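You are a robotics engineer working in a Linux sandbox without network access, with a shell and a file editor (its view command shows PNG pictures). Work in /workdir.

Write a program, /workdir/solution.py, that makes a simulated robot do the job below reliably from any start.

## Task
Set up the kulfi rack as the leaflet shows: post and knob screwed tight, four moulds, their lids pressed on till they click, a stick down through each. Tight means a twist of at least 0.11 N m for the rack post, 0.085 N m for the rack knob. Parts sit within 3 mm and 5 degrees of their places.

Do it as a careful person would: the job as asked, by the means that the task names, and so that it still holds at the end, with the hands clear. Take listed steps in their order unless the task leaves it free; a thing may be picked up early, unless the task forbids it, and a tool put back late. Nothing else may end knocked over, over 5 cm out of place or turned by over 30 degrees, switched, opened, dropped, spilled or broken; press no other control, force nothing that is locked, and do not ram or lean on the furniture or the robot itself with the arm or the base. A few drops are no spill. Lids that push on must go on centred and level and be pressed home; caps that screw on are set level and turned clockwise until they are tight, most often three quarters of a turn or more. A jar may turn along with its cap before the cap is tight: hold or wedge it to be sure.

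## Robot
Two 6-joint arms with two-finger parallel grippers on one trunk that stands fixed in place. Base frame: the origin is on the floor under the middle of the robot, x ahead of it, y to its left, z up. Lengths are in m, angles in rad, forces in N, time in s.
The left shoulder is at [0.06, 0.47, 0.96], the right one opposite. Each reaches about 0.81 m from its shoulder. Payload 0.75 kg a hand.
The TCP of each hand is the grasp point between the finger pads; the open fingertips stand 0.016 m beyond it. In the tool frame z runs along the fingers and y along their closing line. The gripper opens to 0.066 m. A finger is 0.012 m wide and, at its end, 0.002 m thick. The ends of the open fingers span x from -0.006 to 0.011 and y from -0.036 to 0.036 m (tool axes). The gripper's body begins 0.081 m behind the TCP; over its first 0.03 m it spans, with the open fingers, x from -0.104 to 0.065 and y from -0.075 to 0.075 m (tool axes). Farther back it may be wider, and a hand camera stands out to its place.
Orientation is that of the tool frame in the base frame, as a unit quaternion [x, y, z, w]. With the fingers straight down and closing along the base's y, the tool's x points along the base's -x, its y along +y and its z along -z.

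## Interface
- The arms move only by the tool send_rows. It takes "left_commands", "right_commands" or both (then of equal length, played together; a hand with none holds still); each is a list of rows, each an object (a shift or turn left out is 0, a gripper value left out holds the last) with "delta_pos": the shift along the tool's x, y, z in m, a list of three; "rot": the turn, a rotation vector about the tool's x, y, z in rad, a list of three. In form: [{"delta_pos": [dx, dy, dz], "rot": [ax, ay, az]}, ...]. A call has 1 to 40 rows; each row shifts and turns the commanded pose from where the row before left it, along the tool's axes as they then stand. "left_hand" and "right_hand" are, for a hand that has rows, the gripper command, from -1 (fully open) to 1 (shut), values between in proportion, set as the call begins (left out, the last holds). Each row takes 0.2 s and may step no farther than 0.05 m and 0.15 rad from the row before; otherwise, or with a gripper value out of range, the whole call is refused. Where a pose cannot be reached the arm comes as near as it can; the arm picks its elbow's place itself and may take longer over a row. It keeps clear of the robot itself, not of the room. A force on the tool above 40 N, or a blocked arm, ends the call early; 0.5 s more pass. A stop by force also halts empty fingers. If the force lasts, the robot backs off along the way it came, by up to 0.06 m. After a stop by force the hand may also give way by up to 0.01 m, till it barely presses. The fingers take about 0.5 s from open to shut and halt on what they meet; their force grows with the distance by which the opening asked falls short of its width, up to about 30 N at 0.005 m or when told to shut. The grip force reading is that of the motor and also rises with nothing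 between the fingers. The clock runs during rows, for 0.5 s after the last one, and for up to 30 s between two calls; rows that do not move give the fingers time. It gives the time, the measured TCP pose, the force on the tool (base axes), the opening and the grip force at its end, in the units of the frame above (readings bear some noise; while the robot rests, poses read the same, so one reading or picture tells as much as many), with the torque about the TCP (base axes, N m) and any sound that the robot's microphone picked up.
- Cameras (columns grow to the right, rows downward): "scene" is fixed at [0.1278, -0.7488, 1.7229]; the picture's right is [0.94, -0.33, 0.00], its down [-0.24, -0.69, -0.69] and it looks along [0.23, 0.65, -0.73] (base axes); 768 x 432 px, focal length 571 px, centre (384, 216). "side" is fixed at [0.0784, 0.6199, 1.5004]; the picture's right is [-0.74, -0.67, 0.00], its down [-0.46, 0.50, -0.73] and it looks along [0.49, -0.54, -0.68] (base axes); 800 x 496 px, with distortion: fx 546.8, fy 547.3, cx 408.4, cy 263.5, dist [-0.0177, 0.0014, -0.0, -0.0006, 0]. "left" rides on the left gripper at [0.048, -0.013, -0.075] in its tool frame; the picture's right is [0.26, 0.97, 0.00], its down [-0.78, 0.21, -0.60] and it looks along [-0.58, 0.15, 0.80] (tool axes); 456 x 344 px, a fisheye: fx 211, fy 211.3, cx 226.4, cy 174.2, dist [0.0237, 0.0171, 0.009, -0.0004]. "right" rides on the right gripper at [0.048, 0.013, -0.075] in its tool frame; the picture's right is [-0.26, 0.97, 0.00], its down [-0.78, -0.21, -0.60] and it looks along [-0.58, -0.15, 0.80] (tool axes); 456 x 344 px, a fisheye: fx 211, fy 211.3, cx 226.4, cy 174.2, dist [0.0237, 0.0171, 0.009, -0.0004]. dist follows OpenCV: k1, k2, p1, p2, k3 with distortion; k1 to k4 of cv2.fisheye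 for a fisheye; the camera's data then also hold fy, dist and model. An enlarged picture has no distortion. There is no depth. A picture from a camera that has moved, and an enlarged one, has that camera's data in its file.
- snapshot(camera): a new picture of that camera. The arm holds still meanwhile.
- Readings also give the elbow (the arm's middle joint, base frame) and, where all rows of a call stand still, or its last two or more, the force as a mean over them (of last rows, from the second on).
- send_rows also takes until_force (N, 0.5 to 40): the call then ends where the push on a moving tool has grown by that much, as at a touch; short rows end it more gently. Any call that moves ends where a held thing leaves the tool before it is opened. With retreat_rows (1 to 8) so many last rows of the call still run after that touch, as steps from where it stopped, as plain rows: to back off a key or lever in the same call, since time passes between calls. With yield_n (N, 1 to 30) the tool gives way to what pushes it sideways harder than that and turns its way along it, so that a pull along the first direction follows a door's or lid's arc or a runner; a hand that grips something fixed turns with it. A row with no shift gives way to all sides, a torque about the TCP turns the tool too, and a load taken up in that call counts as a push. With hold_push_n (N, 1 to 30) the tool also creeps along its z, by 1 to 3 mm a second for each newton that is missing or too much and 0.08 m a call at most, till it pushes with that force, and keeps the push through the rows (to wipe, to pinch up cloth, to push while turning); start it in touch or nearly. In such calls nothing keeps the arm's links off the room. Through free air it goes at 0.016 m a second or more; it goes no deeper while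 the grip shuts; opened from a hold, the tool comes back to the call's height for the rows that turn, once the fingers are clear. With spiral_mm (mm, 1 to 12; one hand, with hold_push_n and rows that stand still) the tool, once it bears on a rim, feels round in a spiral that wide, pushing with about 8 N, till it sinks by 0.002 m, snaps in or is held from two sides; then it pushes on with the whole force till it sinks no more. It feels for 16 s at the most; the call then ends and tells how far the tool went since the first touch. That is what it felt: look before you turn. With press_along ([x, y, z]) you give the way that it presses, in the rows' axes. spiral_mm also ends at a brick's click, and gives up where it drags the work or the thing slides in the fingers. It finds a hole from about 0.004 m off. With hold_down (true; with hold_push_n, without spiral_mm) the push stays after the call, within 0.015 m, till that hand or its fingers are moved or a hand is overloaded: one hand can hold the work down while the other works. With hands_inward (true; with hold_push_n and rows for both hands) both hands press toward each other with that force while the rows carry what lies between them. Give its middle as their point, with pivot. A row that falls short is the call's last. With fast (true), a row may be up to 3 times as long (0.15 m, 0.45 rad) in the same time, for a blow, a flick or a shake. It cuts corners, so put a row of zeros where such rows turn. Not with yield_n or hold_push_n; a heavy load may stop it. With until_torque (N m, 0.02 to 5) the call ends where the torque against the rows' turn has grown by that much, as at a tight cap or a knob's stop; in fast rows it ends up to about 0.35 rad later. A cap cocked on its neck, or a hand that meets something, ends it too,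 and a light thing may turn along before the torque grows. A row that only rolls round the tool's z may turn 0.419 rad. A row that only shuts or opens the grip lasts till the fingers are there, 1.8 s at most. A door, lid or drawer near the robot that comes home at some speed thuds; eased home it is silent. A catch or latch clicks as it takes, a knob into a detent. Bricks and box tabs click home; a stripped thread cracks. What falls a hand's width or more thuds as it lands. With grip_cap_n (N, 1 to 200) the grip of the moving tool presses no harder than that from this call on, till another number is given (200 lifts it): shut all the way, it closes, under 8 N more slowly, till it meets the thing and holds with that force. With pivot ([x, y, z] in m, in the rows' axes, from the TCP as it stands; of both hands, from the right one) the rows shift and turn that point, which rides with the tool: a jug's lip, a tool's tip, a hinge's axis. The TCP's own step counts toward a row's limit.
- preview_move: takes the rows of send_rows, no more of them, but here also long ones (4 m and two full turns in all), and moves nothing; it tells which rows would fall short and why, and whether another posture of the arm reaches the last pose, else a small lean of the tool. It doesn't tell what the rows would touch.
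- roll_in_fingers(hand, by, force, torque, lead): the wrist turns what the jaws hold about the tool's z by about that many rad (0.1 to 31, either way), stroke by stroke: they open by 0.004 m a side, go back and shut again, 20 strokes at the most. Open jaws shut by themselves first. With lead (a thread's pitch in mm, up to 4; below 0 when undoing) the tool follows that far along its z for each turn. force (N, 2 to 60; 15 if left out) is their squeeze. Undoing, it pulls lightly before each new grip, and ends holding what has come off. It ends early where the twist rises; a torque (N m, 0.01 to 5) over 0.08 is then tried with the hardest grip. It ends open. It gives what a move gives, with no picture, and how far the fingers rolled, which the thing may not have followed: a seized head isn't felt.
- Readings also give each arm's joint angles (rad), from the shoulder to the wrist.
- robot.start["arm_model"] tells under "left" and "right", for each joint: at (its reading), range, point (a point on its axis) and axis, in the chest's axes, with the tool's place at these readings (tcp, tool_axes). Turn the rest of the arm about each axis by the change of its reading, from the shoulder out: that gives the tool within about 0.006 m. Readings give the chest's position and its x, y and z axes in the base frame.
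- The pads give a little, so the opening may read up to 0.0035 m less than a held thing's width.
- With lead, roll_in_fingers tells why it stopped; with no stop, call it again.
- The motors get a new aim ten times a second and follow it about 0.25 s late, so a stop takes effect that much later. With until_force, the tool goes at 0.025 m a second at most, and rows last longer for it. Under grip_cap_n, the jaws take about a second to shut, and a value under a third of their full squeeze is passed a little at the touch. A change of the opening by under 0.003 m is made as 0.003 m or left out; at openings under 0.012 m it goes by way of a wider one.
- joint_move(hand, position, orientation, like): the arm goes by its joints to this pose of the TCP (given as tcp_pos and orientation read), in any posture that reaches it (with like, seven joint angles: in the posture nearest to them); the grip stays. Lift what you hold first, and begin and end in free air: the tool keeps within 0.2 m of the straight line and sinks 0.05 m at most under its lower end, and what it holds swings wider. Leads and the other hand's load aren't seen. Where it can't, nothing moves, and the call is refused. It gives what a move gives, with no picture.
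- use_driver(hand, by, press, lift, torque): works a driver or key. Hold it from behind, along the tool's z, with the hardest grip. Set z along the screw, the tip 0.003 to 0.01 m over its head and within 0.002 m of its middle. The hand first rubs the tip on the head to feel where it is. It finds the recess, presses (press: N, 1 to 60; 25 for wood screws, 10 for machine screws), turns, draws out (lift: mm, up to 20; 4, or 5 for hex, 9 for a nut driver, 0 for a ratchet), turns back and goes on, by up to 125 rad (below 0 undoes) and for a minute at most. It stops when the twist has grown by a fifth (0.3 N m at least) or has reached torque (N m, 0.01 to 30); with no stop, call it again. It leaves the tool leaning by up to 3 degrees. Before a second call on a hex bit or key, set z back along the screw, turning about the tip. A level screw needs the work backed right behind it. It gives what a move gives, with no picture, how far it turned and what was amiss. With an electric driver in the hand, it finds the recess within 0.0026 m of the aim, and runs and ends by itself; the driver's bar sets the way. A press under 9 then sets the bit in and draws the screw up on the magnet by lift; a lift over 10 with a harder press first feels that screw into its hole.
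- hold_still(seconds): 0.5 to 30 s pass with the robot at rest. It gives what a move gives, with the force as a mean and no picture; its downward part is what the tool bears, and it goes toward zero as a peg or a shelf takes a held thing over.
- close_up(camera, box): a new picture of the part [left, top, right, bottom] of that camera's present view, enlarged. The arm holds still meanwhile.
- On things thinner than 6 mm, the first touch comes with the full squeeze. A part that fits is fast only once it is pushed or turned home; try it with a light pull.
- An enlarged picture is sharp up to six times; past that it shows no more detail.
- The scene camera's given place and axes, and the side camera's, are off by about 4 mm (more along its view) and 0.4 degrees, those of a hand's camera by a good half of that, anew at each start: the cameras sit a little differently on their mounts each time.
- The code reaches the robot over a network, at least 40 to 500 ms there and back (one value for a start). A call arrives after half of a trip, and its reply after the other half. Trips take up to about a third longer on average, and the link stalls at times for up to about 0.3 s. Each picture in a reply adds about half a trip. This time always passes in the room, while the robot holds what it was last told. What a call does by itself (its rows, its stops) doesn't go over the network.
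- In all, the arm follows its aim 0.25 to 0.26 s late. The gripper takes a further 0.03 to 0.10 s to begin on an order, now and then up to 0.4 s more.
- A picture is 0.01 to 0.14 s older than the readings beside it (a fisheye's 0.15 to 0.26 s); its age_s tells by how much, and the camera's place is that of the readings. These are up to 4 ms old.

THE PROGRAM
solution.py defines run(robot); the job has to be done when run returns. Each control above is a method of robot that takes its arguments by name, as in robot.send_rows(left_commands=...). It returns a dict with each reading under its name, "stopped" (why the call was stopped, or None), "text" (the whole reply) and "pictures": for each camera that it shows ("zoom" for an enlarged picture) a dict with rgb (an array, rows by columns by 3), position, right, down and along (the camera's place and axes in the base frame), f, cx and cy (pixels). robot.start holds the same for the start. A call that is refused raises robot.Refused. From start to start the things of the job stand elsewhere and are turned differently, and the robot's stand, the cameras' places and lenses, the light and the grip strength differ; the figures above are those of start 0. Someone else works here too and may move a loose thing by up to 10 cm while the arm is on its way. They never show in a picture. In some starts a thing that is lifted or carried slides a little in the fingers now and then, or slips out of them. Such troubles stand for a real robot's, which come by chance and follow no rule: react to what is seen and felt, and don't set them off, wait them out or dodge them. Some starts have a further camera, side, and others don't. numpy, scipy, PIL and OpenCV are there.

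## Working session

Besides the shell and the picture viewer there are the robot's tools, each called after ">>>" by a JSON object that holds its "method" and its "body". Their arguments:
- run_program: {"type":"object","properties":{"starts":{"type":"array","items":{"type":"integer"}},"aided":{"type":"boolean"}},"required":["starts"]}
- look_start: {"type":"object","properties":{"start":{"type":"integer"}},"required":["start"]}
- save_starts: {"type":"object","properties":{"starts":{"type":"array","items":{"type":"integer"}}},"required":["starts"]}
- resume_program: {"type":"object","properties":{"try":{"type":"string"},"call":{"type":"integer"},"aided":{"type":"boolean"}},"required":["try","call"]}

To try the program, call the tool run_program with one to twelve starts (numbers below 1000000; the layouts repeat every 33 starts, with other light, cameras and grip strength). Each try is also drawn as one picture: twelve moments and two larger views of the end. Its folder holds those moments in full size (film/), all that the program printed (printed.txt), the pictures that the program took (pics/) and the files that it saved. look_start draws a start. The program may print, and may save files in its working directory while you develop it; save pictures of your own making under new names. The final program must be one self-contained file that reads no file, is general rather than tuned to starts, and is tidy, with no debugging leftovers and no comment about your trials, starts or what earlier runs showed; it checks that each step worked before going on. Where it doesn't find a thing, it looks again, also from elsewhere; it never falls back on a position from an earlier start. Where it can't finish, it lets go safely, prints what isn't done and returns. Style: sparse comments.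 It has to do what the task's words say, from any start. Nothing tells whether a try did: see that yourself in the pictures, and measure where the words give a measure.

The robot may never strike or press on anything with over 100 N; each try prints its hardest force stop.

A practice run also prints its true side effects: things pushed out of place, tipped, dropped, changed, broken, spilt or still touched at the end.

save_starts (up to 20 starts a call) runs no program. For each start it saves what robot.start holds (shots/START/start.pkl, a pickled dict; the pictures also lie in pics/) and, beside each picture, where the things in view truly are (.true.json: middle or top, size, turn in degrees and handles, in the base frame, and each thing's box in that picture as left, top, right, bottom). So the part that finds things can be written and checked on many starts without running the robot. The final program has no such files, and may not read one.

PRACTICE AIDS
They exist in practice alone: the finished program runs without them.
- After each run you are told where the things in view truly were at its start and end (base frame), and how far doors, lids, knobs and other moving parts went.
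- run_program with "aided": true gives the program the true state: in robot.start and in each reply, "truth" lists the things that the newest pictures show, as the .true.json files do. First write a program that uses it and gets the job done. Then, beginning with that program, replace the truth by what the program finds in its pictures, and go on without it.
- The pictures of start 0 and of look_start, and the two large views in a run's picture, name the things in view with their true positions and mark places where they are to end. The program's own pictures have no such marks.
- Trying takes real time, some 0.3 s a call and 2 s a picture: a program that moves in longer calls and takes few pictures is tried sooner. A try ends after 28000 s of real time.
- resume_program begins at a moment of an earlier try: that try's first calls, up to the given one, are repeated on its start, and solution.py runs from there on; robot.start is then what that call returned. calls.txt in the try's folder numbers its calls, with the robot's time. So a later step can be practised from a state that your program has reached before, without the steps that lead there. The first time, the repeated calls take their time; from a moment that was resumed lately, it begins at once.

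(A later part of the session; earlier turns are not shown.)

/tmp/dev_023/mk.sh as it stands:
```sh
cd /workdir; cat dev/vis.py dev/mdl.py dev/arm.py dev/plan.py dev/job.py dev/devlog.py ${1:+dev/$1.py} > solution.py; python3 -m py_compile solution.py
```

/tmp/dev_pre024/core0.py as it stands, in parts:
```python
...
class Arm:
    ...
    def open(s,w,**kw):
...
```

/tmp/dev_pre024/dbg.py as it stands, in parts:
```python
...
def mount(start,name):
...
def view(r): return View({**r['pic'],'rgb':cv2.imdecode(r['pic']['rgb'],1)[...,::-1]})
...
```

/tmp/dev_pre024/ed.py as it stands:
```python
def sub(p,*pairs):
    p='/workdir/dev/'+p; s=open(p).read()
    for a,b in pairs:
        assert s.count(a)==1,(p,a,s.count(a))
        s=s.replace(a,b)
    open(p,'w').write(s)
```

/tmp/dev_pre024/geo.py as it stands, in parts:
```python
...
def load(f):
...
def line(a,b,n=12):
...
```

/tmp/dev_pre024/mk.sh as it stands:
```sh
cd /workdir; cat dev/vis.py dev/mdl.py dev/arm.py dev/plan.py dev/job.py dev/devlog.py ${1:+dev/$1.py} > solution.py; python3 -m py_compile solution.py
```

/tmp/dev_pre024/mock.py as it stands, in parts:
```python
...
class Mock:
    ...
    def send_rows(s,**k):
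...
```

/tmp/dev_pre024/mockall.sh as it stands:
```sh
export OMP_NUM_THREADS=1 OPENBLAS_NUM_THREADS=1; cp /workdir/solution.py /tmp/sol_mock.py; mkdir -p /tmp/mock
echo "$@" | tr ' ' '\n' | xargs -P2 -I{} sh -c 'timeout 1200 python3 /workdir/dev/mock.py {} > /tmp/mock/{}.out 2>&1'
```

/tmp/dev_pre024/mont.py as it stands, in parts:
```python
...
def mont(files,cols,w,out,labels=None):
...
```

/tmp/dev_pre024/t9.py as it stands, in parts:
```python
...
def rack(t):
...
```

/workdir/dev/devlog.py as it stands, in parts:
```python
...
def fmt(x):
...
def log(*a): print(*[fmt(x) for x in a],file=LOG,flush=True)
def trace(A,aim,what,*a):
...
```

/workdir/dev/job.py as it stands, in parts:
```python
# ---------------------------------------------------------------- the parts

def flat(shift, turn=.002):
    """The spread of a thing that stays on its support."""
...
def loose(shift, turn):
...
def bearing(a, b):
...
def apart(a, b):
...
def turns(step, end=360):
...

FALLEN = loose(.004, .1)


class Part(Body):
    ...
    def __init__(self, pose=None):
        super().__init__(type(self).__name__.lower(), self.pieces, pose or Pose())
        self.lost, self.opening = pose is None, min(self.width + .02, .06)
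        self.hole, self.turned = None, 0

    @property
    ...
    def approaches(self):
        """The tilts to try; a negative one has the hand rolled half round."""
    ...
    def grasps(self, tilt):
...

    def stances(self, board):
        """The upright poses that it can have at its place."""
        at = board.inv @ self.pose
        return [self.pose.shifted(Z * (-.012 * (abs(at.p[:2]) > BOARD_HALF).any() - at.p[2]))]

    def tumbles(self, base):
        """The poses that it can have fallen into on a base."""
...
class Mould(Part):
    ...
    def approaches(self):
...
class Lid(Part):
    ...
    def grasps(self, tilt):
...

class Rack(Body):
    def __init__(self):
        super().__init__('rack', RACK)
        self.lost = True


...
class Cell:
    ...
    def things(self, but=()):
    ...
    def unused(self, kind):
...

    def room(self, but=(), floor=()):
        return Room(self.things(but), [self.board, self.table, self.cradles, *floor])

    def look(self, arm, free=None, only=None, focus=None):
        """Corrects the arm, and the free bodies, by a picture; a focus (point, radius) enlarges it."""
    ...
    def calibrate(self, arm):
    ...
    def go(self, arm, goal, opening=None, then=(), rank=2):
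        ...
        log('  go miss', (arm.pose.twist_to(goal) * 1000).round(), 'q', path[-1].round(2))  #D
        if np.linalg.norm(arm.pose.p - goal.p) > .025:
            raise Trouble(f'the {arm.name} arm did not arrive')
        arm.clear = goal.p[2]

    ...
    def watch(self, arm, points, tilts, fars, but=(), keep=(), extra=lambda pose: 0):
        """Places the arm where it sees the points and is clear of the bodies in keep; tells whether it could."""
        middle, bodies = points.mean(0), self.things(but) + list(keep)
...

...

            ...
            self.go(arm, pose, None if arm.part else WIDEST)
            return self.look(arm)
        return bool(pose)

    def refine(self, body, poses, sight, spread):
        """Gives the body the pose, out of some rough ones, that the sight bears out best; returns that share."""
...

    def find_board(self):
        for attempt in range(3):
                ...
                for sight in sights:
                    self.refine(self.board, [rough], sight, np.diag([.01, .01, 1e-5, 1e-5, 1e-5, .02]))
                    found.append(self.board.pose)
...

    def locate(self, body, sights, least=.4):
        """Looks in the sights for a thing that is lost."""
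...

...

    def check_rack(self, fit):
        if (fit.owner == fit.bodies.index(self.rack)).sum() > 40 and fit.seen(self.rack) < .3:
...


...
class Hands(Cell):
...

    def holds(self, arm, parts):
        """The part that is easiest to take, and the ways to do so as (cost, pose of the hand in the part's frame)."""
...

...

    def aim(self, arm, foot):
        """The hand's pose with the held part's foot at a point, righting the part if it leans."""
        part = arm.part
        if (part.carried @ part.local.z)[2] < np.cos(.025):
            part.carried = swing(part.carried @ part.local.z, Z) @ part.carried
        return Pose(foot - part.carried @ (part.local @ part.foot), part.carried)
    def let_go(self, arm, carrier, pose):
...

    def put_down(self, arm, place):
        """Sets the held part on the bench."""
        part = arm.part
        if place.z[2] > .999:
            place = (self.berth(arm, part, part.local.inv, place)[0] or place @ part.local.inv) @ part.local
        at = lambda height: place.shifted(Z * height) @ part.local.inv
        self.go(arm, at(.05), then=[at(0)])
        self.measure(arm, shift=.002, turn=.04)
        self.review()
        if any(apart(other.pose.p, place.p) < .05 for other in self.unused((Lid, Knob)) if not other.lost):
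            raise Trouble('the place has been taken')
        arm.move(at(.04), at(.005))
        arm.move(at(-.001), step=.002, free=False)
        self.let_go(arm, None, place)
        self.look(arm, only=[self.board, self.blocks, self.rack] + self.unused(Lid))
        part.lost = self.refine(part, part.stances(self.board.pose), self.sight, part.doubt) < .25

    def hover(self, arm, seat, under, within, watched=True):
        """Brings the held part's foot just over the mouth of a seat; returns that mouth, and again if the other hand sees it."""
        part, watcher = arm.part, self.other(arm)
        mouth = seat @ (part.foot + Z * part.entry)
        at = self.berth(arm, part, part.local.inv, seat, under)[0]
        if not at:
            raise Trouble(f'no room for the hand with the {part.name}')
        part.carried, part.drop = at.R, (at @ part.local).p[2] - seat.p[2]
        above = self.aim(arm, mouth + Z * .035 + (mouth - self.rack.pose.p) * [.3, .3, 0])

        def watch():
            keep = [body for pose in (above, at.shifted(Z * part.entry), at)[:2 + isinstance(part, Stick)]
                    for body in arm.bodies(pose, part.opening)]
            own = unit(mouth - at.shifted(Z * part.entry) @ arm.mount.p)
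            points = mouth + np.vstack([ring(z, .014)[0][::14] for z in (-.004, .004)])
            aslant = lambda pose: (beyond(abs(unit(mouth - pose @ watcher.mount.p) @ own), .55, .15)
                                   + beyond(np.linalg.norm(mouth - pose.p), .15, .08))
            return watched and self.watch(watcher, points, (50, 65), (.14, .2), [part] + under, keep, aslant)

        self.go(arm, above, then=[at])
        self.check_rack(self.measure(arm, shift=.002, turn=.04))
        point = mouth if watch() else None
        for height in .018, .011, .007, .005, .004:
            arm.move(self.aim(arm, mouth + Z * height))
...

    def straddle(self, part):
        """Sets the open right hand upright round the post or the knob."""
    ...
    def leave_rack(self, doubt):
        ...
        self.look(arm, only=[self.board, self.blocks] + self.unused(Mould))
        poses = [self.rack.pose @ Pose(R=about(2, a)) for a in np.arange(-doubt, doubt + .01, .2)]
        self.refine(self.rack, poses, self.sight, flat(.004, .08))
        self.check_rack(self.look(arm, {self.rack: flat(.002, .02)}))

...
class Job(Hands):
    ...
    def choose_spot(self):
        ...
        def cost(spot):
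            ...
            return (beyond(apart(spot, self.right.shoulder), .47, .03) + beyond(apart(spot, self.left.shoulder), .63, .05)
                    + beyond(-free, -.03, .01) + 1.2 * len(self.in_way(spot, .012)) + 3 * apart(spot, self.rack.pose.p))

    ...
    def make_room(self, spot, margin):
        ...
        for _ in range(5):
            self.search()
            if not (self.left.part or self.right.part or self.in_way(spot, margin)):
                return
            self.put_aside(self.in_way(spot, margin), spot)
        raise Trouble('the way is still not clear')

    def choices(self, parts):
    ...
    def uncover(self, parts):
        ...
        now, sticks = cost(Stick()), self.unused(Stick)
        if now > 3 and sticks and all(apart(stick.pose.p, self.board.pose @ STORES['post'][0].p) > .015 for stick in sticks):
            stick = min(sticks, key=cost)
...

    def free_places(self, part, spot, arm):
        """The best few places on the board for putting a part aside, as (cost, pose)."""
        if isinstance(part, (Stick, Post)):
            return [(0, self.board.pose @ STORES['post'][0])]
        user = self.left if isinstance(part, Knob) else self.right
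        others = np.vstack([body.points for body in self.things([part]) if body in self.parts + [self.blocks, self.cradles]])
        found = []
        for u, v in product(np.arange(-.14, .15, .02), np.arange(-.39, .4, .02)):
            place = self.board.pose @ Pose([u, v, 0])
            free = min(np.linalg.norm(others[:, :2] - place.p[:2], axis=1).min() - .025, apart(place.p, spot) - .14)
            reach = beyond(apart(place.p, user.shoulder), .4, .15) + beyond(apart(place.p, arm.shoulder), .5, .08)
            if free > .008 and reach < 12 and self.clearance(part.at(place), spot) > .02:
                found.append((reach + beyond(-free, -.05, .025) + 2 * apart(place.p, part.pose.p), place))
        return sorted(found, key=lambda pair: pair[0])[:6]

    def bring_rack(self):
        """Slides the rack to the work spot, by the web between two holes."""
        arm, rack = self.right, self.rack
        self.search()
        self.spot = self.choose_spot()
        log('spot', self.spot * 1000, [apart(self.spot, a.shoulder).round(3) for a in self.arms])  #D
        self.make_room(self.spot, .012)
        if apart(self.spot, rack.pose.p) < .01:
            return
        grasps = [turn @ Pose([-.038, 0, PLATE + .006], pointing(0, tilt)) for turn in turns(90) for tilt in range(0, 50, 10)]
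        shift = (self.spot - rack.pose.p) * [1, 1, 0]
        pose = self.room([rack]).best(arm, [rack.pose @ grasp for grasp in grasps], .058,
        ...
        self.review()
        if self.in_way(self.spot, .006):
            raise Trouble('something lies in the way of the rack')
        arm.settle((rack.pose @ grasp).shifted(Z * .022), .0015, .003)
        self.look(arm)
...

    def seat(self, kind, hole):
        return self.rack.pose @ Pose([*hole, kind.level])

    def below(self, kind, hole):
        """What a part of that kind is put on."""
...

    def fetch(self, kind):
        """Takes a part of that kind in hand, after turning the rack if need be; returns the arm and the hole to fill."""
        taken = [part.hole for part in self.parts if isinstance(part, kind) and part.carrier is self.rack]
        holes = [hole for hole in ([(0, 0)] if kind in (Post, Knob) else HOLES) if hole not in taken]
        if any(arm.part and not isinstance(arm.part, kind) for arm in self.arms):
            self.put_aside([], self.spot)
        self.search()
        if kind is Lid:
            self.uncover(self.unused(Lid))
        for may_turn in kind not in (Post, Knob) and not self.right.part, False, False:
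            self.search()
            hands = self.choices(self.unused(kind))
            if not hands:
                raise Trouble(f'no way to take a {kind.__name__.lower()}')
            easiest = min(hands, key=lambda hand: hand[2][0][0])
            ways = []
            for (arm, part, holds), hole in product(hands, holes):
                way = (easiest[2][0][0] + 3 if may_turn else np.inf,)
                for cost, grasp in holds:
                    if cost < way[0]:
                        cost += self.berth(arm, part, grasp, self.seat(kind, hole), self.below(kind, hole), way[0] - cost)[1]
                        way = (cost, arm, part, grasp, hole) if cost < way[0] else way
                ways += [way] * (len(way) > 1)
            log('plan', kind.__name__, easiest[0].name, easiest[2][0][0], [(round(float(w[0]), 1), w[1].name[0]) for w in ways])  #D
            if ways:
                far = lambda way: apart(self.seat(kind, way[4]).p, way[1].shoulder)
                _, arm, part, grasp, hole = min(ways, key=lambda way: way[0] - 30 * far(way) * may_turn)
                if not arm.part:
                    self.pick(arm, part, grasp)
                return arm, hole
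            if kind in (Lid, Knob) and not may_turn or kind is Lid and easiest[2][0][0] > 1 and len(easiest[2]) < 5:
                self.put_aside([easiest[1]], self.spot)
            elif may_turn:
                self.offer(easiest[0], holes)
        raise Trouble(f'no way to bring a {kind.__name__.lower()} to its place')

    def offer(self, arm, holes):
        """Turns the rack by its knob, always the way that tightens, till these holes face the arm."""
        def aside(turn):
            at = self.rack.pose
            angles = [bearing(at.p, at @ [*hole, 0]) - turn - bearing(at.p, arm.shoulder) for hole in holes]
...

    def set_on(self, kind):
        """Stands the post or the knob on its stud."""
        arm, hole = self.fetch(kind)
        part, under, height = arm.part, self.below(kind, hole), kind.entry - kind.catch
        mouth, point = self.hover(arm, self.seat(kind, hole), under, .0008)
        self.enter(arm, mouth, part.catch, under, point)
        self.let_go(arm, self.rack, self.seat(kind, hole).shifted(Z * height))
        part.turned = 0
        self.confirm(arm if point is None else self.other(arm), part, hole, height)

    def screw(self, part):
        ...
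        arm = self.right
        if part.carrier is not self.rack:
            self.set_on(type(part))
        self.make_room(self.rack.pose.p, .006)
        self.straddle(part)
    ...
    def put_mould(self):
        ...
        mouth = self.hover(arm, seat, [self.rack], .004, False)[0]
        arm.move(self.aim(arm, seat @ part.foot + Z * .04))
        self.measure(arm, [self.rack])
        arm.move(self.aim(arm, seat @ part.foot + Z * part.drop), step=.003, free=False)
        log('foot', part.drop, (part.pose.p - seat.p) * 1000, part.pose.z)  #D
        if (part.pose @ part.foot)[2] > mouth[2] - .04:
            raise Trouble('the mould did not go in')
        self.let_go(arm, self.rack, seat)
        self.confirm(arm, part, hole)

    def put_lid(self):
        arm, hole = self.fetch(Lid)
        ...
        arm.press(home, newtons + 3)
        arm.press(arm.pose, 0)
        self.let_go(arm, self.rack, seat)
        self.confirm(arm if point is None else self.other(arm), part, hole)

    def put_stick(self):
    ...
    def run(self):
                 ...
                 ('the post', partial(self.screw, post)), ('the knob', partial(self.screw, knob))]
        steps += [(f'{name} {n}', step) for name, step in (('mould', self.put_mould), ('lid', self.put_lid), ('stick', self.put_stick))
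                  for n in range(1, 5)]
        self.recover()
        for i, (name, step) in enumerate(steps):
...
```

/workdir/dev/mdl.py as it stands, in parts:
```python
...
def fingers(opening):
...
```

```bash
cd /workdir && cat > /tmp/e2.py <<'E'
import sys; sys.path.insert(0,'/workdir/dev')
from ed import sub
def between(a,b,new):
    s=open('/workdir/dev/job.py').read(); assert s.count(a)==1,a; i=s.index(a); j=s.index(b,i)
    open('/workdir/dev/job.py','w').write(s[:i]+new+s[j:])
sub('job.py',
("""        self.lost, self.opening = pose is None, min(self.width + .02, .06)
        self.hole, self.turned = None, 0
""","""        self.lost, self.hole, self.turned = pose is None, None, 0

    @property
    def opening(self):
        return min(self.width + (.012 if self.doubt is FALLEN else .02), .06)
"""),
("""    def room(self, but=(), floor=()):
""",'''    def placed(self, kind):
        return [part for part in self.parts if isinstance(part, kind) and part.carrier is self.rack]

    def open_holes(self, kind):
        """The places in the rack that are ready for a part of that kind."""
        under = {Knob: Post, Lid: Mould, Stick: Lid}.get(kind)
        ready = [part.hole for part in self.placed(under)] if under else [(0, 0)] if kind is Post else HOLES
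        return [hole for hole in ready if hole not in [part.hole for part in self.placed(kind)]]

    def seat(self, kind, hole):
        return self.rack.pose @ Pose([*hole, kind.level])

    def room(self, but=(), floor=()):
'''),
("""        if np.linalg.norm(arm.pose.p - goal.p) > .025:
            raise Trouble(f'the {arm.name} arm did not arrive')
""",""),
('''sees the points and is clear of the bodies in keep; tells whether it could."""''','''sees the points and is clear of the bodies in keep, and looks; tells whether it could."""'''),
("""            return self.look(arm)
        return bool(pose)
""","""        return pose and self.look(arm)
"""),
("self.refine(self.board, [rough], sight, np.diag([.01, .01, 1e-5, 1e-5, 1e-5, .02]))","self.refine(self.board, [(rough, np.diag([.01, .01, 1e-5, 1e-5, 1e-5, .02]))], sight)"),
("""        poses = [self.rack.pose @ Pose(R=about(2, a)) for a in np.arange(-doubt, doubt + .01, .2)]
        self.refine(self.rack, poses, self.sight, flat(.004, .08))
""","""        trials = [(self.rack.pose @ Pose(R=about(2, a)), flat(.004, .08)) for a in np.arange(-doubt, doubt + .01, .2)]
        self.refine(self.rack, trials, self.sight)
"""),
("""    def seat(self, kind, hole):
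        return self.rack.pose @ Pose([*hole, kind.level])

    def below""","    def below"),
("""                    + beyond(-free, -.03, .01) + 1.2""","""                    + beyond(-spot[0], -.36, .02) + beyond(-free, -.03, .01)
                    + 1.2"""),
("""        if self.in_way(self.spot, .006):
            raise Trouble('something lies in the way of the rack')
""",""))
between("    def refine(self","    def find_board",'''    def refine(self, body, trials, sight, enough=1):
        """Gives the body the pose, out of rough (pose, spread) trials, that the sight bears out best; returns that share."""
        found, body.lost = [], False
        bodies = self.things() + [other for other in sight.hands if other.pieces is not body.pieces]
        for body.pose, spread in trials:
            camera = Body('camera', [], sight.camera)
            fit = Fit(sight.view, camera, bodies, {camera: loose(.0005, .001), body: spread}, [body])
            found.append((fit.seen(body), body.pose, spread))
            if found[-1][0] > enough:
                break
        share, body.pose, body.doubt = max(found, key=lambda trial: trial[0])
        log('  refine', body.name, body.pose, [round(float(f[0]), 2) for f in found])  #D
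        return share

''')
between("    def locate(self","    def check_rack",'''    def haunts(self, part, sights, least):
        """Groups of trials for a lost part: in the blocks and cradles, lying on the bench or the rack, at its seat."""
        kind, board, rest = type(part), self.board.pose, part.rest(part.leans[0])
        yield from ([(board @ store, kind.doubt)] for store in STORES.get(part.name, []))
        if kind is Stick:
            yield [(pose, kind.doubt) for pose in part.stances(board)]
        tops = [(board, *BENCH), (self.rack.pose.shifted(Z * PLATE), (-.075, .075), (-.075, .075))]
        for top, xs, ys in tops[:2 - self.rack.lost]:
            rests = [turn @ rest for turn in turns(7.5 if part.leans[0] else 360)]
            for score, part.pose in Chart(sights, self.things(), top, xs, ys).best(part, rests, [part.middle], 2):
                log('  found', part.name, score, part.pose)  #D
                if score > least:
                    stances = [] if part.leans[0] else part.stances(top)
                    yield ([(pose, flat(.003)) for pose in stances]
                           + [(pose, FALLEN) for pose in part.tumbles(lowered(part.pose @ rest.inv, top))])
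        yield from ([(self.seat(kind, hole), FALLEN)] for hole in self.open_holes(kind) if not self.rack.lost)

    def locate(self, body, sights, least=.4):
        """Looks in the sights for a thing that is lost."""
        before, best = body.pose, (.38, None, None)
        alike = [other.pose @ (Z * other.height) for other in self.things() if other.name == body.name]
        if body is self.rack:
            found = Chart(sights, self.things(), self.board.pose, *BENCH).best(body, turns(7.5, 90), [.003, PLATE - .001], 2)
            nearest = lambda pose: max((pose @ turn for turn in turns(90)), key=lambda pose: np.trace(pose.R @ before.R.T))
            groups = [[(nearest(pose), flat(.006, .08))] for score, pose in found if score > .2]
        else:
            groups = self.haunts(body, sights, least)
        for trials in groups:
            P = body.at(trials[0][0]).points[::9]
            sight = max(sights, key=lambda sight: len(sight.find(P, self.things())[0]) / np.linalg.norm(sight.camera.p - P[0]))
            share, body.lost = self.refine(body, trials, sight, .6), True
            if share > best[0] and all(np.linalg.norm(body.pose @ (Z * body.height) - p) > .015 for p in alike):
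                best = share, body.pose, body.doubt
            if best[0] > .55:
                break
        body.pose, body.doubt, body.lost = best[1] or before, best[2], not best[1]
        if isinstance(body, Part) and not body.lost:
            self.take_stock(body, before)

    def take_stock(self, part, before):
        """Notes whether a part that was found stands at a seat; a mould or a stick may be home there."""
        if isinstance(part, Stick) and not part.upright and apart(part.pose @ (Z * .135), before.p) < apart(part.pose.p, before.p):
            part.pose = part.pose @ Pose(Z * .135, about(0, np.pi))
        part.hole = None
        for hole in self.open_holes(type(part)):
            seat = self.seat(type(part), hole)
            if part.upright and apart(seat.p, part.pose.p) < .02 and part.pose.p[2] > seat.p[2] - .01:
                part.hole = hole
                if isinstance(part, (Mould, Stick)) and part.pose.p[2] < seat.p[2] + .003 and part.pose.z[2] > np.cos(.12):
                    part.pose = seat
                    part.ride(self.rack)

    def search(self, least=0):
        """Looks over the bench, from least places and more, till all that is lost has been found."""
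        lost = lambda: [body for body in [self.rack] + self.parts if body.lost]
        places = [(.02, -.3), (0, .3), (.1, -.1), (.1, .15), (.14, -.3), (-.12, -.05), (.14, .33), (-.1, -.35), (-.1, .35), (.17, 0)]
        if lost() and not least:
            last = (self.board.pose.inv @ lost()[0].pose.p)[:2]
            places = sorted(places + [last], key=lambda place: apart(place, last))
        sights = []
        for u, v in places:
            if len(sights) >= least and not lost():
                return
            points = self.board.pose @ [(u + i, v + j, .01) for i in (-.07, 0, .07) for j in (-.08, 0, .08)]
            arm = min(self.arms, key=lambda arm: apart(arm.shoulder, points[4]) + .15 * bool(arm.part))
            if not self.watch(arm, points, (0, 15, 30), (.22, .28) if sights or least else (.14, .2)):
                continue
            if len(sights) < min(least, 2):
                self.calibrate(arm)
                self.look(arm)
            if not sights:
                fallen = [part.pose.p for part in self.unused(Mould) if part.lost]
                for part in self.unused(Mould):
                    part.lost = any(apart(part.pose.p, p) < .1 for p in fallen)
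            sights.append(self.sight)
            for body in lost() if len(sights) >= least else ():
                self.locate(body, sights)
        if lost():
            raise Trouble(f'a {lost()[0].name} is not to be found')

    def review(self):
        """Checks in the last sight that the lids and the knob still lie where they did."""
        sight, moved = self.sight, None
        for kind in Lid, Knob:
            parts = [part for part in self.unused(kind) if not part.lost]
            for part in parts:
                i, uv = sight.find(part.pose @ ring(kind.middle, .01)[0], self.things([part]), .5)
                if len(i) > 30 and sum(sight.view.likeness(uv, stuff).mean() for stuff in (GREEN, WOOD)) > .7:
                    part.lost = True
            if parts and not any(part.lost for part in parts):
                chart = Chart([sight], self.things(), self.board.pose, (-.17, .17), (-.42, .42), .004, .5)
                score, stray = chart.best(parts[0], [Pose()], [kind.middle])[0]
                for part in parts if score > .7 else ():
                    part.lost = .03 < apart(part.pose.p, stray.p) < .13
            for part, before in [(part, part.pose) for part in parts if part.lost]:
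                log('MOVED', part.name, part.pose)  #D
                self.locate(part, [sight], .5)
                moved = part if part.lost or apart(part.pose.p, before.p) > .008 else moved
        if moved:
            raise Trouble(f'a {moved.name} has moved')

''')
between("    def holds(self, arm, parts)","    def aim(self",'''    def grounded(self, part, pose):
        """The hand's pose; fingertips that come down to what the part lies on are set to just touch it."""
        grip = part.pose @ (Z * part.height)
        floor = grip[2] - cast([self.board, self.table, self.rack], grip + Z * .01, -Z[None])[0][0] + .01
        over = (pose @ [(x, y * (part.opening / 2 + .002), .016) for x in (-.0014, .0084) for y in (-1, 1)])[:, 2].min() - floor
        return pose.shifted(-Z * (over + .0012)) if over < .003 else pose

    def holds(self, arm, parts):
        """The part that is easiest to take, and the ways to do so as (cost, pose of the hand in the part's frame)."""
        def best(part, tilts, limit=np.inf):
            room = self.room([part], [self.rack] * (part.hole is not None or int(part.pose.p[2] > BOARD_TOP + .08)))
            poses = [part.pose @ grasp for tilt in tilts for grasp in part.grasps(tilt)]
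            if not part.upright:
                poses = [self.grounded(part, pose) for pose in poses if pose.z[2] < 0]
                poses = [pose for pose in poses if (pose.inv @ part.pose @ (Z * part.height))[2] < .0145]
            return room.best(arm, poses, part.opening, (0, .02, .05), lambda pose: abs(pose.z @ part.pose.z + 1) * 1.5, limit)

        part, limit = parts[0], np.inf
        for other in parts if parts[1:] else ():
            cost = best(other, other.approaches(), limit)[1]
            if cost < limit:
                part, limit = other, cost
        found = [best(part, [tilt], limit + 6) for tilt in part.approaches()]
        return part, sorted(((cost, part.pose.inv @ pose) for pose, cost in found if pose), key=lambda pair: pair[0])

    def berth(self, arm, part, grasp, seat, under=(), limit=np.inf):
        """The best pose of the hand for letting the part go at a seat, or else on the bench, and its cost."""
        poses = [seat.shifted(Z * drop) @ turn @ grasp for drop in (part.drops if under else (0, .005)) for turn in turns(15)]
        rise = lambda pose: 50 * (pose @ grasp.inv.p - seat.p)[2]
        return self.room([part], under).best(arm, poses, part.opening - .006, np.linspace(0, part.entry + .03, 3), rise, limit)

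    def pick(self, arm, part, grasp):
        def at(height):
            return (part.pose @ grasp if part.upright else self.grounded(part, part.pose @ grasp)).lifted(height)

        def check(share):
            if share < .25 or np.abs(before.twist_to(part.pose) * [10, 10, 10, 1, 1, 0]).max() > .15:
                part.lost = share < .4
                raise Trouble(f'the {part.name} is not where it was')

        before = part.pose
        self.go(arm, at(.05), part.opening, [at(0)])
        share = self.look(arm, {part: part.doubt + flat(.002)}).seen(part)
        if isinstance(part, Lid) and part.doubt is not FALLEN and part.pose.p[2] < BOARD_TOP + .02:
            share = self.refine(part, [(pose, flat(.002)) for pose in part.stances(self.board.pose)], self.sight)
        self.review()
        check(share)
        arm.move(at(.02))
        check(self.look(arm, {part: part.doubt / 2}).seen(part))
        arm.move(at(.005))
        arm.settle(at(0), .0012, .0015)
        log('at grasp', at(0).twist_to(arm.pose) * 1000)  #D
        if np.linalg.norm(arm.pose.p - at(0).p) < .005:
            arm.grip(0)
        if not arm.holds(part):
            arm.shunned.append(arm.pose)
            raise Trouble(f'the fingers missed the {part.name}')
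        arm.part, part.cov, part.origin, part.doubt = part, loose(.001, .01) ** 2, part.pose, type(part).doubt
        part.ride(arm.tool)
        arm.clear, part.hole = arm.pose.p[2] + max(.06, (part.hole is not None) * part.entry + .02), None
        arm.move(arm.pose.shifted(Z * (arm.clear - arm.pose.p[2])), step=.006)
        hook(self, arm)  #D
        self.measure(arm, slide=.002, pivot=.05)

    def slipping(self, arm, pose, slide, pivot):
        """The spread of the held part at a pose: it may slide between the pads and pivot about their closing line."""
        shifts, axes = arm.pose.R * [1, .5, 1] * slide, arm.pose.R * [.6, 1, .6] * pivot
        return np.block([[shifts, np.cross(pose.z * arm.part.height, axes.T).T], [0 * axes, axes]])

    def measure(self, arm, anchors=None, point=None, slide=.0005, pivot=.004):
        """Finds the held part, which may have slid and pivoted by so much or more; given a point, the other hand looks there too."""
        part, before = arm.part, arm.part.local
        A = self.slipping(arm, part.pose, slide, pivot)
        fit = self.look(arm, {part: np.linalg.cholesky(part.cov + A @ A.T)}, anchors)
        if fit.seen(part) < .5:
            fitted, grip = part.local, before @ (Z * part.height)
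            poses = [arm.pose @ Pose(grip, about(1, a)) @ Pose(-grip) @ before for a in sorted(np.arange(-1.5, 1.6, .25), key=abs)]
            share = self.refine(part, [(pose, self.slipping(arm, pose, .004, .12)) for pose in poses], self.sight, .62)
            if share > max(fit.seen(part) + .05, .35):
                fit = self.look(arm, {part: self.slipping(arm, part.pose, .0015, .025)}, anchors)
            else:
                part.local = fitted
        depth = np.r_[unit(part.pose.p - fit.camera.pose.p), 0, 0, 0] * .002
        part.cov = fit.covariance(part) + np.outer(depth, depth) + loose(.0003, .003) ** 2
        if part.local.z @ before.z < np.cos(.2):
            raise Trouble(f'the {part.name} has turned in the fingers')
        if point is not None:
            part.cov = self.look(self.other(arm), {part: np.linalg.cholesky(part.cov)}, anchors, (point, .035)).covariance(part)
        return fit

''')
between("    def put_down(self","    def straddle",'''    def put_down(self, arm, place):
        """Sets the held part on the bench."""
        part = arm.part
        place = (self.berth(arm, part, part.local.inv, place)[0] or place @ part.local.inv) @ part.local
        at = lambda height: place.shifted(Z * height) @ part.local.inv
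        self.go(arm, at(.05), then=[at(0)])
        self.measure(arm, slide=.002, pivot=.05)
        self.review()
        arm.move(at(.04), at(.005))
        arm.move(at(-.001), step=.002, free=False)
        self.let_go(arm, None, place)
        part.lost = True
        self.look(arm)
        self.locate(part, [self.sight])

    def watch_over(self, arm, mouth, at, under):
        """Sets the other hand where it sees a mouth, aslant to this hand's own view; tells whether it could."""
        part, watcher = arm.part, self.other(arm)
        poses = (arm.pose, at.shifted(Z * part.entry), at)[:2 + isinstance(part, Stick)]
        own = unit(mouth - poses[1] @ arm.mount.p)
        points = mouth + np.vstack([ring(z, .014)[0][::14] for z in (-.004, .004)])
        aslant = lambda pose: (beyond(abs(unit(mouth - pose @ watcher.mount.p) @ own), .55, .15)
                               + beyond(np.linalg.norm(mouth - pose.p), .15, .08))
        keep = [body for pose in poses for body in arm.bodies(pose, part.opening)]
        return self.watch(watcher, points, (50, 65), (.14, .2), [part] + under, keep, aslant)

    def hover(self, arm, seat, under, within, watched=True):
        """Brings the held part's foot just over the mouth of a seat; returns that mouth, and again if the other hand sees it."""
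        part = arm.part
        mouth = seat @ (part.foot + Z * part.entry)
        off = lambda: apart(part.pose @ part.foot, mouth)
        at = self.berth(arm, part, part.local.inv, seat, under)[0]
        if not at:
            raise Trouble(f'no room for the hand with the {part.name}')
        part.carried, part.drop = at.R, (at @ part.local).p[2] - seat.p[2]
        self.go(arm, self.aim(arm, mouth + Z * .035 + (mouth - self.rack.pose.p) * [.3, .3, 0]), then=[at])
        if self.belied(self.measure(arm, slide=.002, pivot=.05), self.rack, .4):
            before = self.rack.pose
            self.check_rack(self.look(arm, {self.rack: flat(.005, .06)}))
            if np.linalg.norm(before @ [.05, .05, 0] - self.rack.pose @ [.05, .05, 0]) > .003:
                raise Trouble('the rack has shifted')
        point = mouth if watched and self.watch_over(arm, mouth, at, under) else None
        for height in .018, .011, .007, .005, .004:
            arm.move(self.aim(arm, mouth + Z * height))
            self.measure(arm, under, point)
            log('over', (part.pose @ part.foot - mouth) * 1000, part.pose.z)  #D
            if height < .015 and off() < within and part.pose.z[2] > np.cos(.035):
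                break
        for heights in [.003], [.013, .008, .003], [.013, .008, .003]:
            for height in heights:
                arm.move(self.aim(arm, mouth + Z * height))
            log('over', (part.pose @ part.foot - mouth) * 1000, part.pose.z)  #D
            if off() < within + .0012:
                break
        return mouth, point

    def enter(self, arm, mouth, depth, under, point):
        """Lowers the held part's foot that deep into a mouth, feeling round for it if need be."""
        part, low = arm.part, mouth - Z * (depth + .002)
        circle = [low + .0012 * (X * np.cos(a) + Y * np.sin(a)) for a in np.linspace(0, 2 * np.pi, 9)]
        for way in [low], circle + [low]:
            arm.move(*[self.aim(arm, p) for p in way], step=.001, free=False)
            self.measure(arm, under, point, .001, .02)
            foot = part.pose @ part.foot
            log('enter', (foot - mouth) * 1000, part.pose.z)  #D
            if mouth[2] - foot[2] > .55 * depth and apart(foot, mouth) < .0025:
                return
            if apart(foot, mouth) > .004:
                break
        raise Trouble(f'the {part.name} did not go in')

''')
between("    def check_rack","\n\n# ------",'''    def belied(self, fit, body, least):
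        return (fit.owner == fit.bodies.index(body)).sum() > 40 and fit.seen(body) < least

    def check_rack(self, fit):
        if self.belied(fit, self.rack, .3):
            self.rack.lost = True
            raise Trouble('the rack is not where it was')
''')
between("    def free_places","    def bring_rack",'''    def free_places(self, part, spot, arm):
        """The best few places on the board for putting a part aside, as (cost, pose); lying, its foot is toward the arm."""
        others = Obstacles([body for body in self.things([part]) if body in self.parts + [self.blocks, self.cradles]])
        user = {Knob: self.left, Lid: self.right}.get(type(part), arm)
        grid = [self.board.pose @ [u, v, 0] for u, v in product(np.arange(-.14, .15, .02), np.arange(-.39, .4, .02))]
        reach = lambda p: (beyond(apart(p, user.shoulder), .4, .15) + beyond(apart(p, arm.shoulder), .5, .08)
                           + 2 * apart(p, part.pose.p))
        grid = [p for p in grid if reach(p) < 12 and apart(p, spot) > .148]
        ways = [(0, 0)] * (not part.leans[0]) + [(part.leans[0] or part.leans[1], skew) for skew in (-50, 0, 50)] * (part.name != 'lid')
        best = [(0, self.board.pose @ STORES['post'][0])] * (isinstance(part, (Post, Stick)) and not self.block_taken())
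        for lean, skew in ways:
            found, rest = [], part.rest(lean)
            for p in grid[::1 + 2 * bool(lean)]:
                body = part.at(Pose(p, about(2, np.radians(bearing(arm.shoulder, p) + skew))) @ rest)
                on_board = (np.abs(self.board.pose.inv @ body.points)[:, :2] < BOARD_HALF).all()
                free = on_board and self.clearance(body, spot) > .02 and others.gap([body], .05, .008)
                if free > .008:
                    found.append((reach(p) + beyond(-free, -.05, .025) + 4 * bool(lean), body.pose))
            best += sorted(found, key=lambda pair: pair[0])[:3 if lean else 6]
        return best

    def block_taken(self):
        hole = self.board.pose @ STORES['post'][0]
        return any(part.upright and apart(part.pose.p, hole.p) < .015 for part in self.unused((Post, Stick)))

''')
sub('job.py',("if now > 3 and sticks and all(apart(stick.pose.p, self.board.pose @ STORES['post'][0].p) > .015 for stick in sticks):","if now > 3 and sticks and not self.block_taken():"),
("""    def stances(self, board):
        \"\"\"The upright poses that it can have at its place.\"\"\"
        at = board.inv @ self.pose
        return [self.pose.shifted(Z * (-.012 * (abs(at.p[:2]) > BOARD_HALF).any() - at.p[2]))]
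""","""    def stances(self, board):
        \"\"\"The upright poses that it can have at its place.\"\"\"
        return [lowered(self.pose, board)]
"""),
("FALLEN = loose(.004, .1)\n",'''def lowered(pose, board):
    """The pose set down on the board or, beside it, on the table."""
    at = board.inv @ pose.p
    return pose.shifted(-Z * (at[2] + .012 * (abs(at[:2]) > BOARD_HALF).any()))


FALLEN = loose(.004, .1)
BENCH = (-.2, .26), (-.52, .48)
'''),
("class Rack(Body):\n","class Rack(Body):\n    height = PLATE\n\n"))
between("    def fetch(self","    def set_on",'''    def fetch(self, kind):
        """Takes a part of that kind in hand, after turning the rack if need be; returns the arm and the hole to fill."""
        if any(arm.part and not isinstance(arm.part, kind) for arm in self.arms):
            self.put_aside([], self.spot)
        self.search()
        if kind is Lid:
            self.uncover(self.unused(Lid))
        for may_turn in kind not in (Post, Knob) and not self.right.part, False, False:
            self.search()
            holes = self.open_holes(kind)
            hands = self.choices([part for part in self.unused(kind) if part.hole] or self.unused(kind))
            if not hands and may_turn:
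                self.spin(30)
            if not hands:
                raise Trouble(f'no way to take a {kind.__name__.lower()}')
            easiest = min(hands, key=lambda hand: hand[2][0][0])
            ways = []
            for (arm, part, holds), hole in product(hands, holes):
                way = (easiest[2][0][0] + 3 if may_turn else np.inf,)
                for cost, grasp in holds:
                    if cost < way[0]:
                        cost += self.berth(arm, part, grasp, self.seat(kind, hole), self.below(kind, hole), way[0] - cost)[1]
                        way = (cost, arm, part, grasp, hole) if cost < way[0] else way
                ways += [way] * (len(way) > 1)
            log('plan', kind.__name__, easiest[0].name, easiest[2][0][0], [(round(float(w[0]), 1), w[1].name[0]) for w in ways])  #D
            if ways:
                far = lambda way: apart(self.seat(kind, way[4]).p, way[1].shoulder)
                _, arm, part, grasp, hole = min(ways, key=lambda way: way[0] - 30 * far(way) * may_turn)
                if not arm.part:
                    self.pick(arm, part, grasp)
                return arm, hole
            if not may_turn or kind is Lid and easiest[2][0][0] > 1 and len(easiest[2]) < 5:
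                self.put_aside([easiest[1]], self.spot)
            else:
                self.offer(easiest[0], holes)
        raise Trouble(f'no way to bring a {kind.__name__.lower()} to its place')

    def offer(self, arm, holes):
        """Turns the rack till these holes face the arm."""
        def aside(turn):
            at = self.rack.pose
            angles = [bearing(at.p, at @ [*hole, 0]) - turn - bearing(at.p, arm.shoulder) for hole in holes]
            return sorted(abs((a + 180) % 360 - 180) for a in angles)[:2][-1] + turn / 50

        self.spin(min(range(15, 266, 5), key=aside))

    def spin(self, degrees):
        """Turns the rack by its knob, always the way that tightens."""
        angle, knob, hand = np.radians(degrees), self.parts[1], self.right
        log('## spin', degrees)  #D
        if not self.left.part:
            self.make_room(self.rack.pose.p, .006)
        self.straddle(knob)
        hand.roll(-angle / 2 - hand.angles[5])
        hand.grip(0)
        back = (self.spot - self.rack.pose.p) * [1, 1, 0]
        hand.move(hand.pose.shifted(Z * .007 + unit(back) * min(np.linalg.norm(back), .005)), free=False)
        before = hand.angles[5]
        try:
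            hand.roll(angle, .15)
        finally:
            self.rack.pose = self.rack.pose @ Pose(R=about(2, before - hand.angles[5]))
        hand.grip(knob.opening)
        self.leave_rack(.2)

    def release(self, arm, hole, watched, height=0.):
        """Lets the held part go at its seat, or that far above it, and looks whether it sits there; if not, it counts as lost."""
        part = arm.part
        seat = lambda: self.seat(type(part), hole).shifted(Z * height)
        self.let_go(arm, self.rack, seat())
        free = {self.rack: flat(.001, .01), part: np.diag([.001, .001, .003, .03, .03, .001])}
        fit = self.look(self.other(arm) if watched else arm, free, focus=(seat() @ (part.foot + Z * (part.entry + .01)), .06))
        off, share = seat().inv @ part.pose, fit.seen(part)
        log('left at', off, share)  #D
        if not isinstance(part, Lid) and (share < .2 or abs(off.p[2]) > .004 or off.z[2] < np.cos(.12)):
            part.ride(None)
            part.lost = True
            raise Trouble(f'the {part.name} does not sit right')
        part.pose = seat()

''')
sub('job.py',
("""        part = arm.part
        seat = lambda: self.seat(type(part), hole).shifted(Z * height)
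""","""        part, arm.part.hole = arm.part, hole
        seat = lambda: self.seat(type(part), hole).shifted(Z * height)
"""),
("""        self.let_go(arm, self.rack, self.seat(kind, hole).shifted(Z * height))
        part.turned = 0
        self.confirm(arm if point is None else self.other(arm), part, hole, height)
""","""        part.turned = 0
        self.release(arm, hole, point is not None, kind.entry - kind.catch)
"""),
("part, under, height = arm.part, self.below(kind, hole), kind.entry - kind.catch","part, under = arm.part, self.below(kind, hole)"),
("""        if part.carrier is not self.rack:
            self.set_on(type(part))
""","""        self.search()
        if apart(self.rack.pose.p, self.spot) > .04:
            self.bring_rack()
        if part.carrier is not self.rack:
            self.set_on(type(part))
"""),
("""        arm.move(self.aim(arm, seat @ part.foot + Z * .04))
        self.measure(arm, [self.rack])
        arm.move(self.aim(arm, seat @ part.foot + Z * part.drop), step=.003, free=False)
        log('foot', part.drop, (part.pose.p - seat.p) * 1000, part.pose.z)  #D
        if (part.pose @ part.foot)[2] > mouth[2] - .04:
            raise Trouble('the mould did not go in')
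        self.let_go(arm, self.rack, seat)
        self.confirm(arm, part, hole)
""","""        for depth in .016, .045:
            arm.move(self.aim(arm, mouth - Z * depth), free=False)
            self.measure(arm, [self.rack], None, .001, .02)
            if (part.pose @ part.foot)[2] > mouth[2] - depth + .01:
                raise Trouble('the mould did not go in')
        arm.move(self.aim(arm, seat @ part.foot + Z * part.drop), step=.003, free=False)
        log('foot', part.drop, (part.pose.p - seat.p) * 1000, part.pose.z)  #D
        self.release(arm, hole, False)
"""),
("""        arm.press(arm.pose, 0)
        self.let_go(arm, self.rack, seat)
        self.confirm(arm if point is None else self.other(arm), part, hole)
""","""        arm.press(arm.pose, 0)
        self.release(arm, hole, point is not None)
"""),
("""        self.let_go(arm, self.rack, seat)
        self.confirm(arm if point is None else self.other(arm), part, hole)

    def recover""",'''        self.release(arm, hole, point is not None)

    def fill(self, kind, count):
        """Sees to it that so many parts of a kind are in the rack."""
        self.search()
        if len(self.placed(kind)) < count:
            {Mould: self.put_mould, Lid: self.put_lid, Stick: self.put_stick}[kind]()

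    def recover'''),
("tries=6","tries=10"),
("""        steps += [(f'{name} {n}', step) for name, step in (('mould', self.put_mould), ('lid', self.put_lid), ('stick', self.put_stick))
                  for n in range(1, 5)]
""","""        steps += [(f'{kind.__name__.lower()} {n}', partial(self.fill, kind, n)) for kind in (Mould, Lid, Stick) for n in range(1, 5)]
"""))
open('/workdir/dev/devlog.py','a').write('''def hook(J,arm): pass
''')
open('/workdir/dev/drops.py','w').write('''RNG=np.random.default_rng(); DONE={}
def hook(J,arm):
    p=arm.part; n=DONE[p.name]=DONE.get(p.name,0)+1; u=RNG.random()
    drop=n==1 and u<dict(post=.4,knob=.5,mould=.5,lid=.4,stick=.8)[p.name] or n==3 and p.name in('mould','stick') and u<.4
    if not drop and u<.75: return
    log('## HOOK','drop' if drop else 'slide',p.name)
    held=arm.opening
    if drop and p.name in('post','stick','knob'): arm.move(arm.pose.twisted(np.r_[RNG.normal(0,.004,2),0,RNG.normal(0,.05,3)]))
    row=lambda v,k: arm.note(J.robot.send_rows(**{arm.name+'_commands':[{}]*k,arm.name+'_hand':v}))
    if drop: row(1-2*min(held+.008,.066)/.066,2)
    else: row(1-2*min(p.width+RNG.uniform(-.0008,.0001),.066)/.066,1)
    arm.grip(0)
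''')
E
python3 /tmp/e2.py && sh dev/mk.sh && python3 -m pyflakes solution.py 2>&1 | head; cat dev/mockall.sh
```

```text
python3.13: No module named pyflakes
export OMP_NUM_THREADS=1 OPENBLAS_NUM_THREADS=1; cp /workdir/solution.py /tmp/sol_mock.py; mkdir -p /tmp/mock
echo "$@" | tr ' ' '\n' | xargs -P2 -I{} sh -c 'timeout 1200 python3 /workdir/dev/mock.py {} > /tmp/mock/{}.out 2>&1'
```

```bash
cd /workdir && python3 - <<'E'
import sys; sys.path.insert(0,'/workdir/dev')
from ed import sub
sub('job.py',("found.append((fit.seen(body), body.pose, spread))","found.append((fit.seen(body) - .05 * (spread is FALLEN), body.pose, spread))"))
open('/workdir/dev/off.py','a').write('''
_L=log
def log(*a): print(*[fmt(x) for x in a])
def rec(run): return pickle.load(open(glob.glob(f'/workdir/runs/{run}*/rec.pkl')[0],'rb'))
def vw(r): return View({**r['pic'],'rgb':cv2.imdecode(r['pic']['rgb'],1)[...,::-1]})
def sight(r):
    H=[Body(n,fingers(r['op']) if n=='fingers' else fingers(.05)[:2] if n=='tips' else LINK if n=='forearm' else fingers(.05)[2:],Pose(p,R)) for n,p,R in r['bodies'] if n in('fingers','tips','hand','forearm')]
    return Sight(vw(r),Pose(*r['eye']),H)
def state(D,i):
    class Q: start=D['start']; Refused=KeyError
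    J=Job(Q); free=list(J.parts)
    for n,p,R in D['rec'][i]['bodies']:
        if n=='board': J.board.pose=Pose(p,R)
        if n=='rack': J.rack.pose,J.rack.lost=Pose(p,R),False; J.spot=p
        for q in free:
            if q.name==n:
                q.pose,q.lost=Pose(p,R),False; free.remove(q)
                for h in HOLES+[(0,0)]:
                    if np.linalg.norm(J.seat(type(q),h).p-p)<.006: q.ride(J.rack); q.hole=h
                break
    return J
def overlay(J,s,parts,w=456):
    sys.path.insert(0,'/workdir/dev'); im=np.clip(s.view.rgb,0,255).astype(np.uint8)[...,::-1]; k=w/im.shape[1]; im=cv2.resize(im,None,fx=k,fy=k,interpolation=cv2.INTER_CUBIC)
    B=J.things()+s.hands; o=Outline(s.view,s.camera,B,[B.index(p) for p in parts if p in B],1) if any(p in B for p in parts) else None
    for u in ((o.uv+.5)*k-.5 if o else []): cv2.circle(im,(int(u[0]*16),int(u[1]*16)),12,(255,0,0),-1,cv2.LINE_AA,4)
    return im
sys.path.insert(0,'/workdir/dev'); from mont import mont
''')
E
sh dev/mk.sh; cat > /tmp/p5.py <<'E'
exec(open('/workdir/dev/off.py').read())
ims=[]
for run,idx in (('023_start144',(56,60,62)),('023_start53',(75,77,79))):
  D=rec(run)
  for i in idx:
    J=state(D,max(i,76) if '53' in run else i); s=sight(D['rec'][i]); m=[p for p in J.parts if p.lost][0]; t=time.time()
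    J.locate(m,[s]); print(run,i,m.lost,fmt(m.pose),m.doubt is FALLEN,round(time.time()-t,1))
    if not m.lost: print('   holds',[[(round(float(c),1),round(np.degrees(np.arccos(-g.z[2])))) for c,g in J.holds(a,[m])[1]][:4] for a in J.arms])
    ims.append(overlay(J,s,[m],520))
mont(ims,3,520,'/tmp/a.png',list(range(6)))
E
python3 /tmp/p5.py | cut -c1-170
```

```text
  refine mould <[479.6 31.7 775.0] z[1.0 0.002 0.0]> (0.47)
  refine mould <[479.4 107.0 774.9] z[1.0 0.002 -0.0]> (0.51)
  refine mould <[479.0 183.0 774.9] z[1.0 0.002 -0.0]> (0.56)
  refine mould <[476.2 261.0 775.0] z[1.0 0.001 -0.0]> (0.21)
  found mould 0.575 <[469.0 222.2 767.4] z[0.775 0.597 0.208]>
  refine mould <[473.6 221.8 775.2] z[0.768 0.633 0.102]> (0.22 0.18 0.26 0.21 0.27 0.24)
  found mould 0.547 <[411.6 362.8 767.4] z[-0.97 0.126 0.208]>
  refine mould <[407.5 364.4 756.2] z[-0.975 0.091 0.201]> (0.29 0.24 0.28 0.17 0.29 0.26)
  found mould 0 <[250.1 -97.4 864.0] z[0.477 -0.854 0.206]>
  found mould 0 <[286.8 -76.9 863.8] z[0.477 -0.854 0.206]>
  refine mould <[285.2 -83.7 838.4] z[0.004 0.0 1.0]> (-0.05)
  refine mould <[352.0 -46.4 837.0] z[-0.005 -0.015 1.0]> (0.01)
  refine mould <[321.5 -149.9 838.4] z[0.039 -0.01 0.999]> (0.07)
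  refine mould <[400.9 -114.9 838.1] z[-0.198 0.035 0.98]> (0.24)
023_start144 56 True <[0.0 0.0 0.0] z[0.0 0.0 1.0]> False 1.5
  refine mould <[479.5 32.7 775.0] z[1.0 0.002 -0.0]> (0)
  refine mould <[478.3 107.5 775.0] z[1.0 0.002 0.0]> (0.51)
  refine mould <[478.1 182.8 775.0] z[1.0 0.002 -0.0]> (0.5)
  refine mould <[478.2 260.0 775.0] z[1.0 0.002 -0.0]> (0.18)
  found mould 0.869 <[490.6 223.8 767.4] z[0.978 0.002 0.208]>
  refine mould <[470.0 227.1 779.9] z[0.911 0.053 0.409]> (0.51 0.2 0.58 0.26 0.43 0.22)
023_start144 60 False <[470.0 227.1 779.9] z[0.911 0.053 0.409]> True 0.9
   holds [[(3.7, 70), (4.6, 75), (4.6, 80), (4.7, 85)], []]
  refine mould <[479.3 32.5 774.9] z[1.0 0.002 -0.0]> (0.61)
  refine mould <[479.3 107.6 775.0] z[1.0 0.002 0.0]> (0.51)
  refine mould <[479.2 182.7 775.0] z[1.0 0.002 -0.0]> (0)
  refine mould <[479.1 257.7 775.0] z[1.0 0.002 -0.0]> (0)
  found mould 0.673 <[667.3 -47.7 767.4] z[0.129 -0.97 0.208]>
  refine mould <[672.7 -49.2 759.1] z[0.152 -0.987 -0.047]> (0.28 0.25 0.23 0.35 0.43 0.24)
  found mould 0.554 <[670.2 -5.7 767.4] z[0.129 -0.97 0.208]>
  refine mould <[675.9 -8.2 759.6] z[0.173 -0.982 -0.078]> (0.21 0.17 0.21 0.32 0.37 0.22)
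  found mould 0.0068 <[365.6 -42.8 863.5] z[0.969 -0.143 0.204]>
  found mould 0.00461 <[305.0 -27.6 863.7] z[0.703 0.681 0.205]>
  refine mould <[288.2 -87.3 839.8] z[-0.076 0.018 0.997]> (0.33)
  refine mould <[355.3 -47.2 836.9] z[-0.044 -0.051 0.998]> (0.17)
  refine mould <[325.7 -152.2 839.4] z[-0.097 0.06 0.993]> (0.22)
  refine mould <[390.9 -113.7 838.2] z[-0.124 0.034 0.992]> (0.04)
023_start144 62 False <[672.7 -49.2 759.1] z[0.152 -0.987 -0.047]> True 1.5
   holds [[], []]
  refine mould <[418.4 122.3 775.0] z[1.0 -0.001 -0.0]> (0.54)
  refine mould <[414.4 199.0 775.0] z[1.0 -0.002 -0.0]> (0.19)
  refine mould <[414.3 268.8 775.0] z[1.0 -0.001 0.0]> (0.16)
  refine mould <[414.3 348.3 775.0] z[1.0 -0.002 -0.0]> (0.19)
  found mould 0.686 <[430.7 160.2 767.4] z[0.904 0.373 0.208]>
  refine mould <[422.9 166.6 783.1] z[0.868 0.253 0.427]> (0.54 0.27 0.61)
023_start53 75 False <[422.9 166.6 783.1] z[0.868 0.253 0.427]> True 1.1
   holds [[(2.5, 70), (2.8, 75), (3.2, 80), (4.1, 85)], []]
  refine mould <[418.3 121.5 775.0] z[1.0 -0.001 -0.0]> (0.51)
  refine mould <[416.5 196.7 775.0] z[1.0 -0.001 0.0]> (0.21)
  refine mould <[418.5 271.1 775.0] z[1.0 -0.001 -0.0]> (0.08)
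  refine mould <[419.1 346.8 775.0] z[1.0 -0.001 0.0]> (0.09)
  found mould 0.714 <[433.1 151.0 767.4] z[0.978 -0.001 0.208]>
  refine mould <[427.7 157.6 763.2] z[0.97 0.15 0.191]> (0.48 0.3 0.34 0.3 0.47 0.26)
  found mould 0.71 <[534.7 449.0 767.4] z[-0.97 0.129 0.208]>
  refine mould <[599.6 448.6 760.3] z[0.966 0.021 0.259]> (0.1 0.21 0.08 0.2 0.13 0.12)
  found mould 0 <[362.2 -178.2 863.9] z[0.83 0.516 0.209]>
  found mould 0 <[340.0 -142.5 863.9] z[0.83 0.516 0.209]>
  refine mould <[346.8 -144.1 838.5] z[-0.001 -0.0 1.0]> (-0.05)
  refine mould <[306.7 -79.6 838.4] z[-0.001 -0.0 1.0]> (-0.05)
023_start53 77 False <[427.7 157.6 763.2] z[0.97 0.15 0.191]> True 1.4
   holds [[], []]
  refine mould <[418.3 122.1 775.0] z[1.0 -0.002 0.0]> (0.51)
  refine mould <[416.8 193.5 775.0] z[1.0 -0.001 0.0]> (0.18)
  refine mould <[419.4 271.4 775.0] z[1.0 -0.001 0.0]> (0.08)
  refine mould <[419.3 347.5 775.0] z[1.0 -0.002 -0.0]> (0.14)
  found mould 0.854 <[432.0 171.3 767.4] z[0.945 0.252 0.208]>
  refine mould <[422.9 167.6 783.8] z[0.864 0.252 0.437]> (0.59 0.23 0.62)
023_start53 79 False <[422.9 167.6 783.8] z[0.864 0.252 0.437]> True 0.8
   holds [[(2.3, 75), (2.4, 80), (2.5, 70), (3.1, 85)], []]
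```

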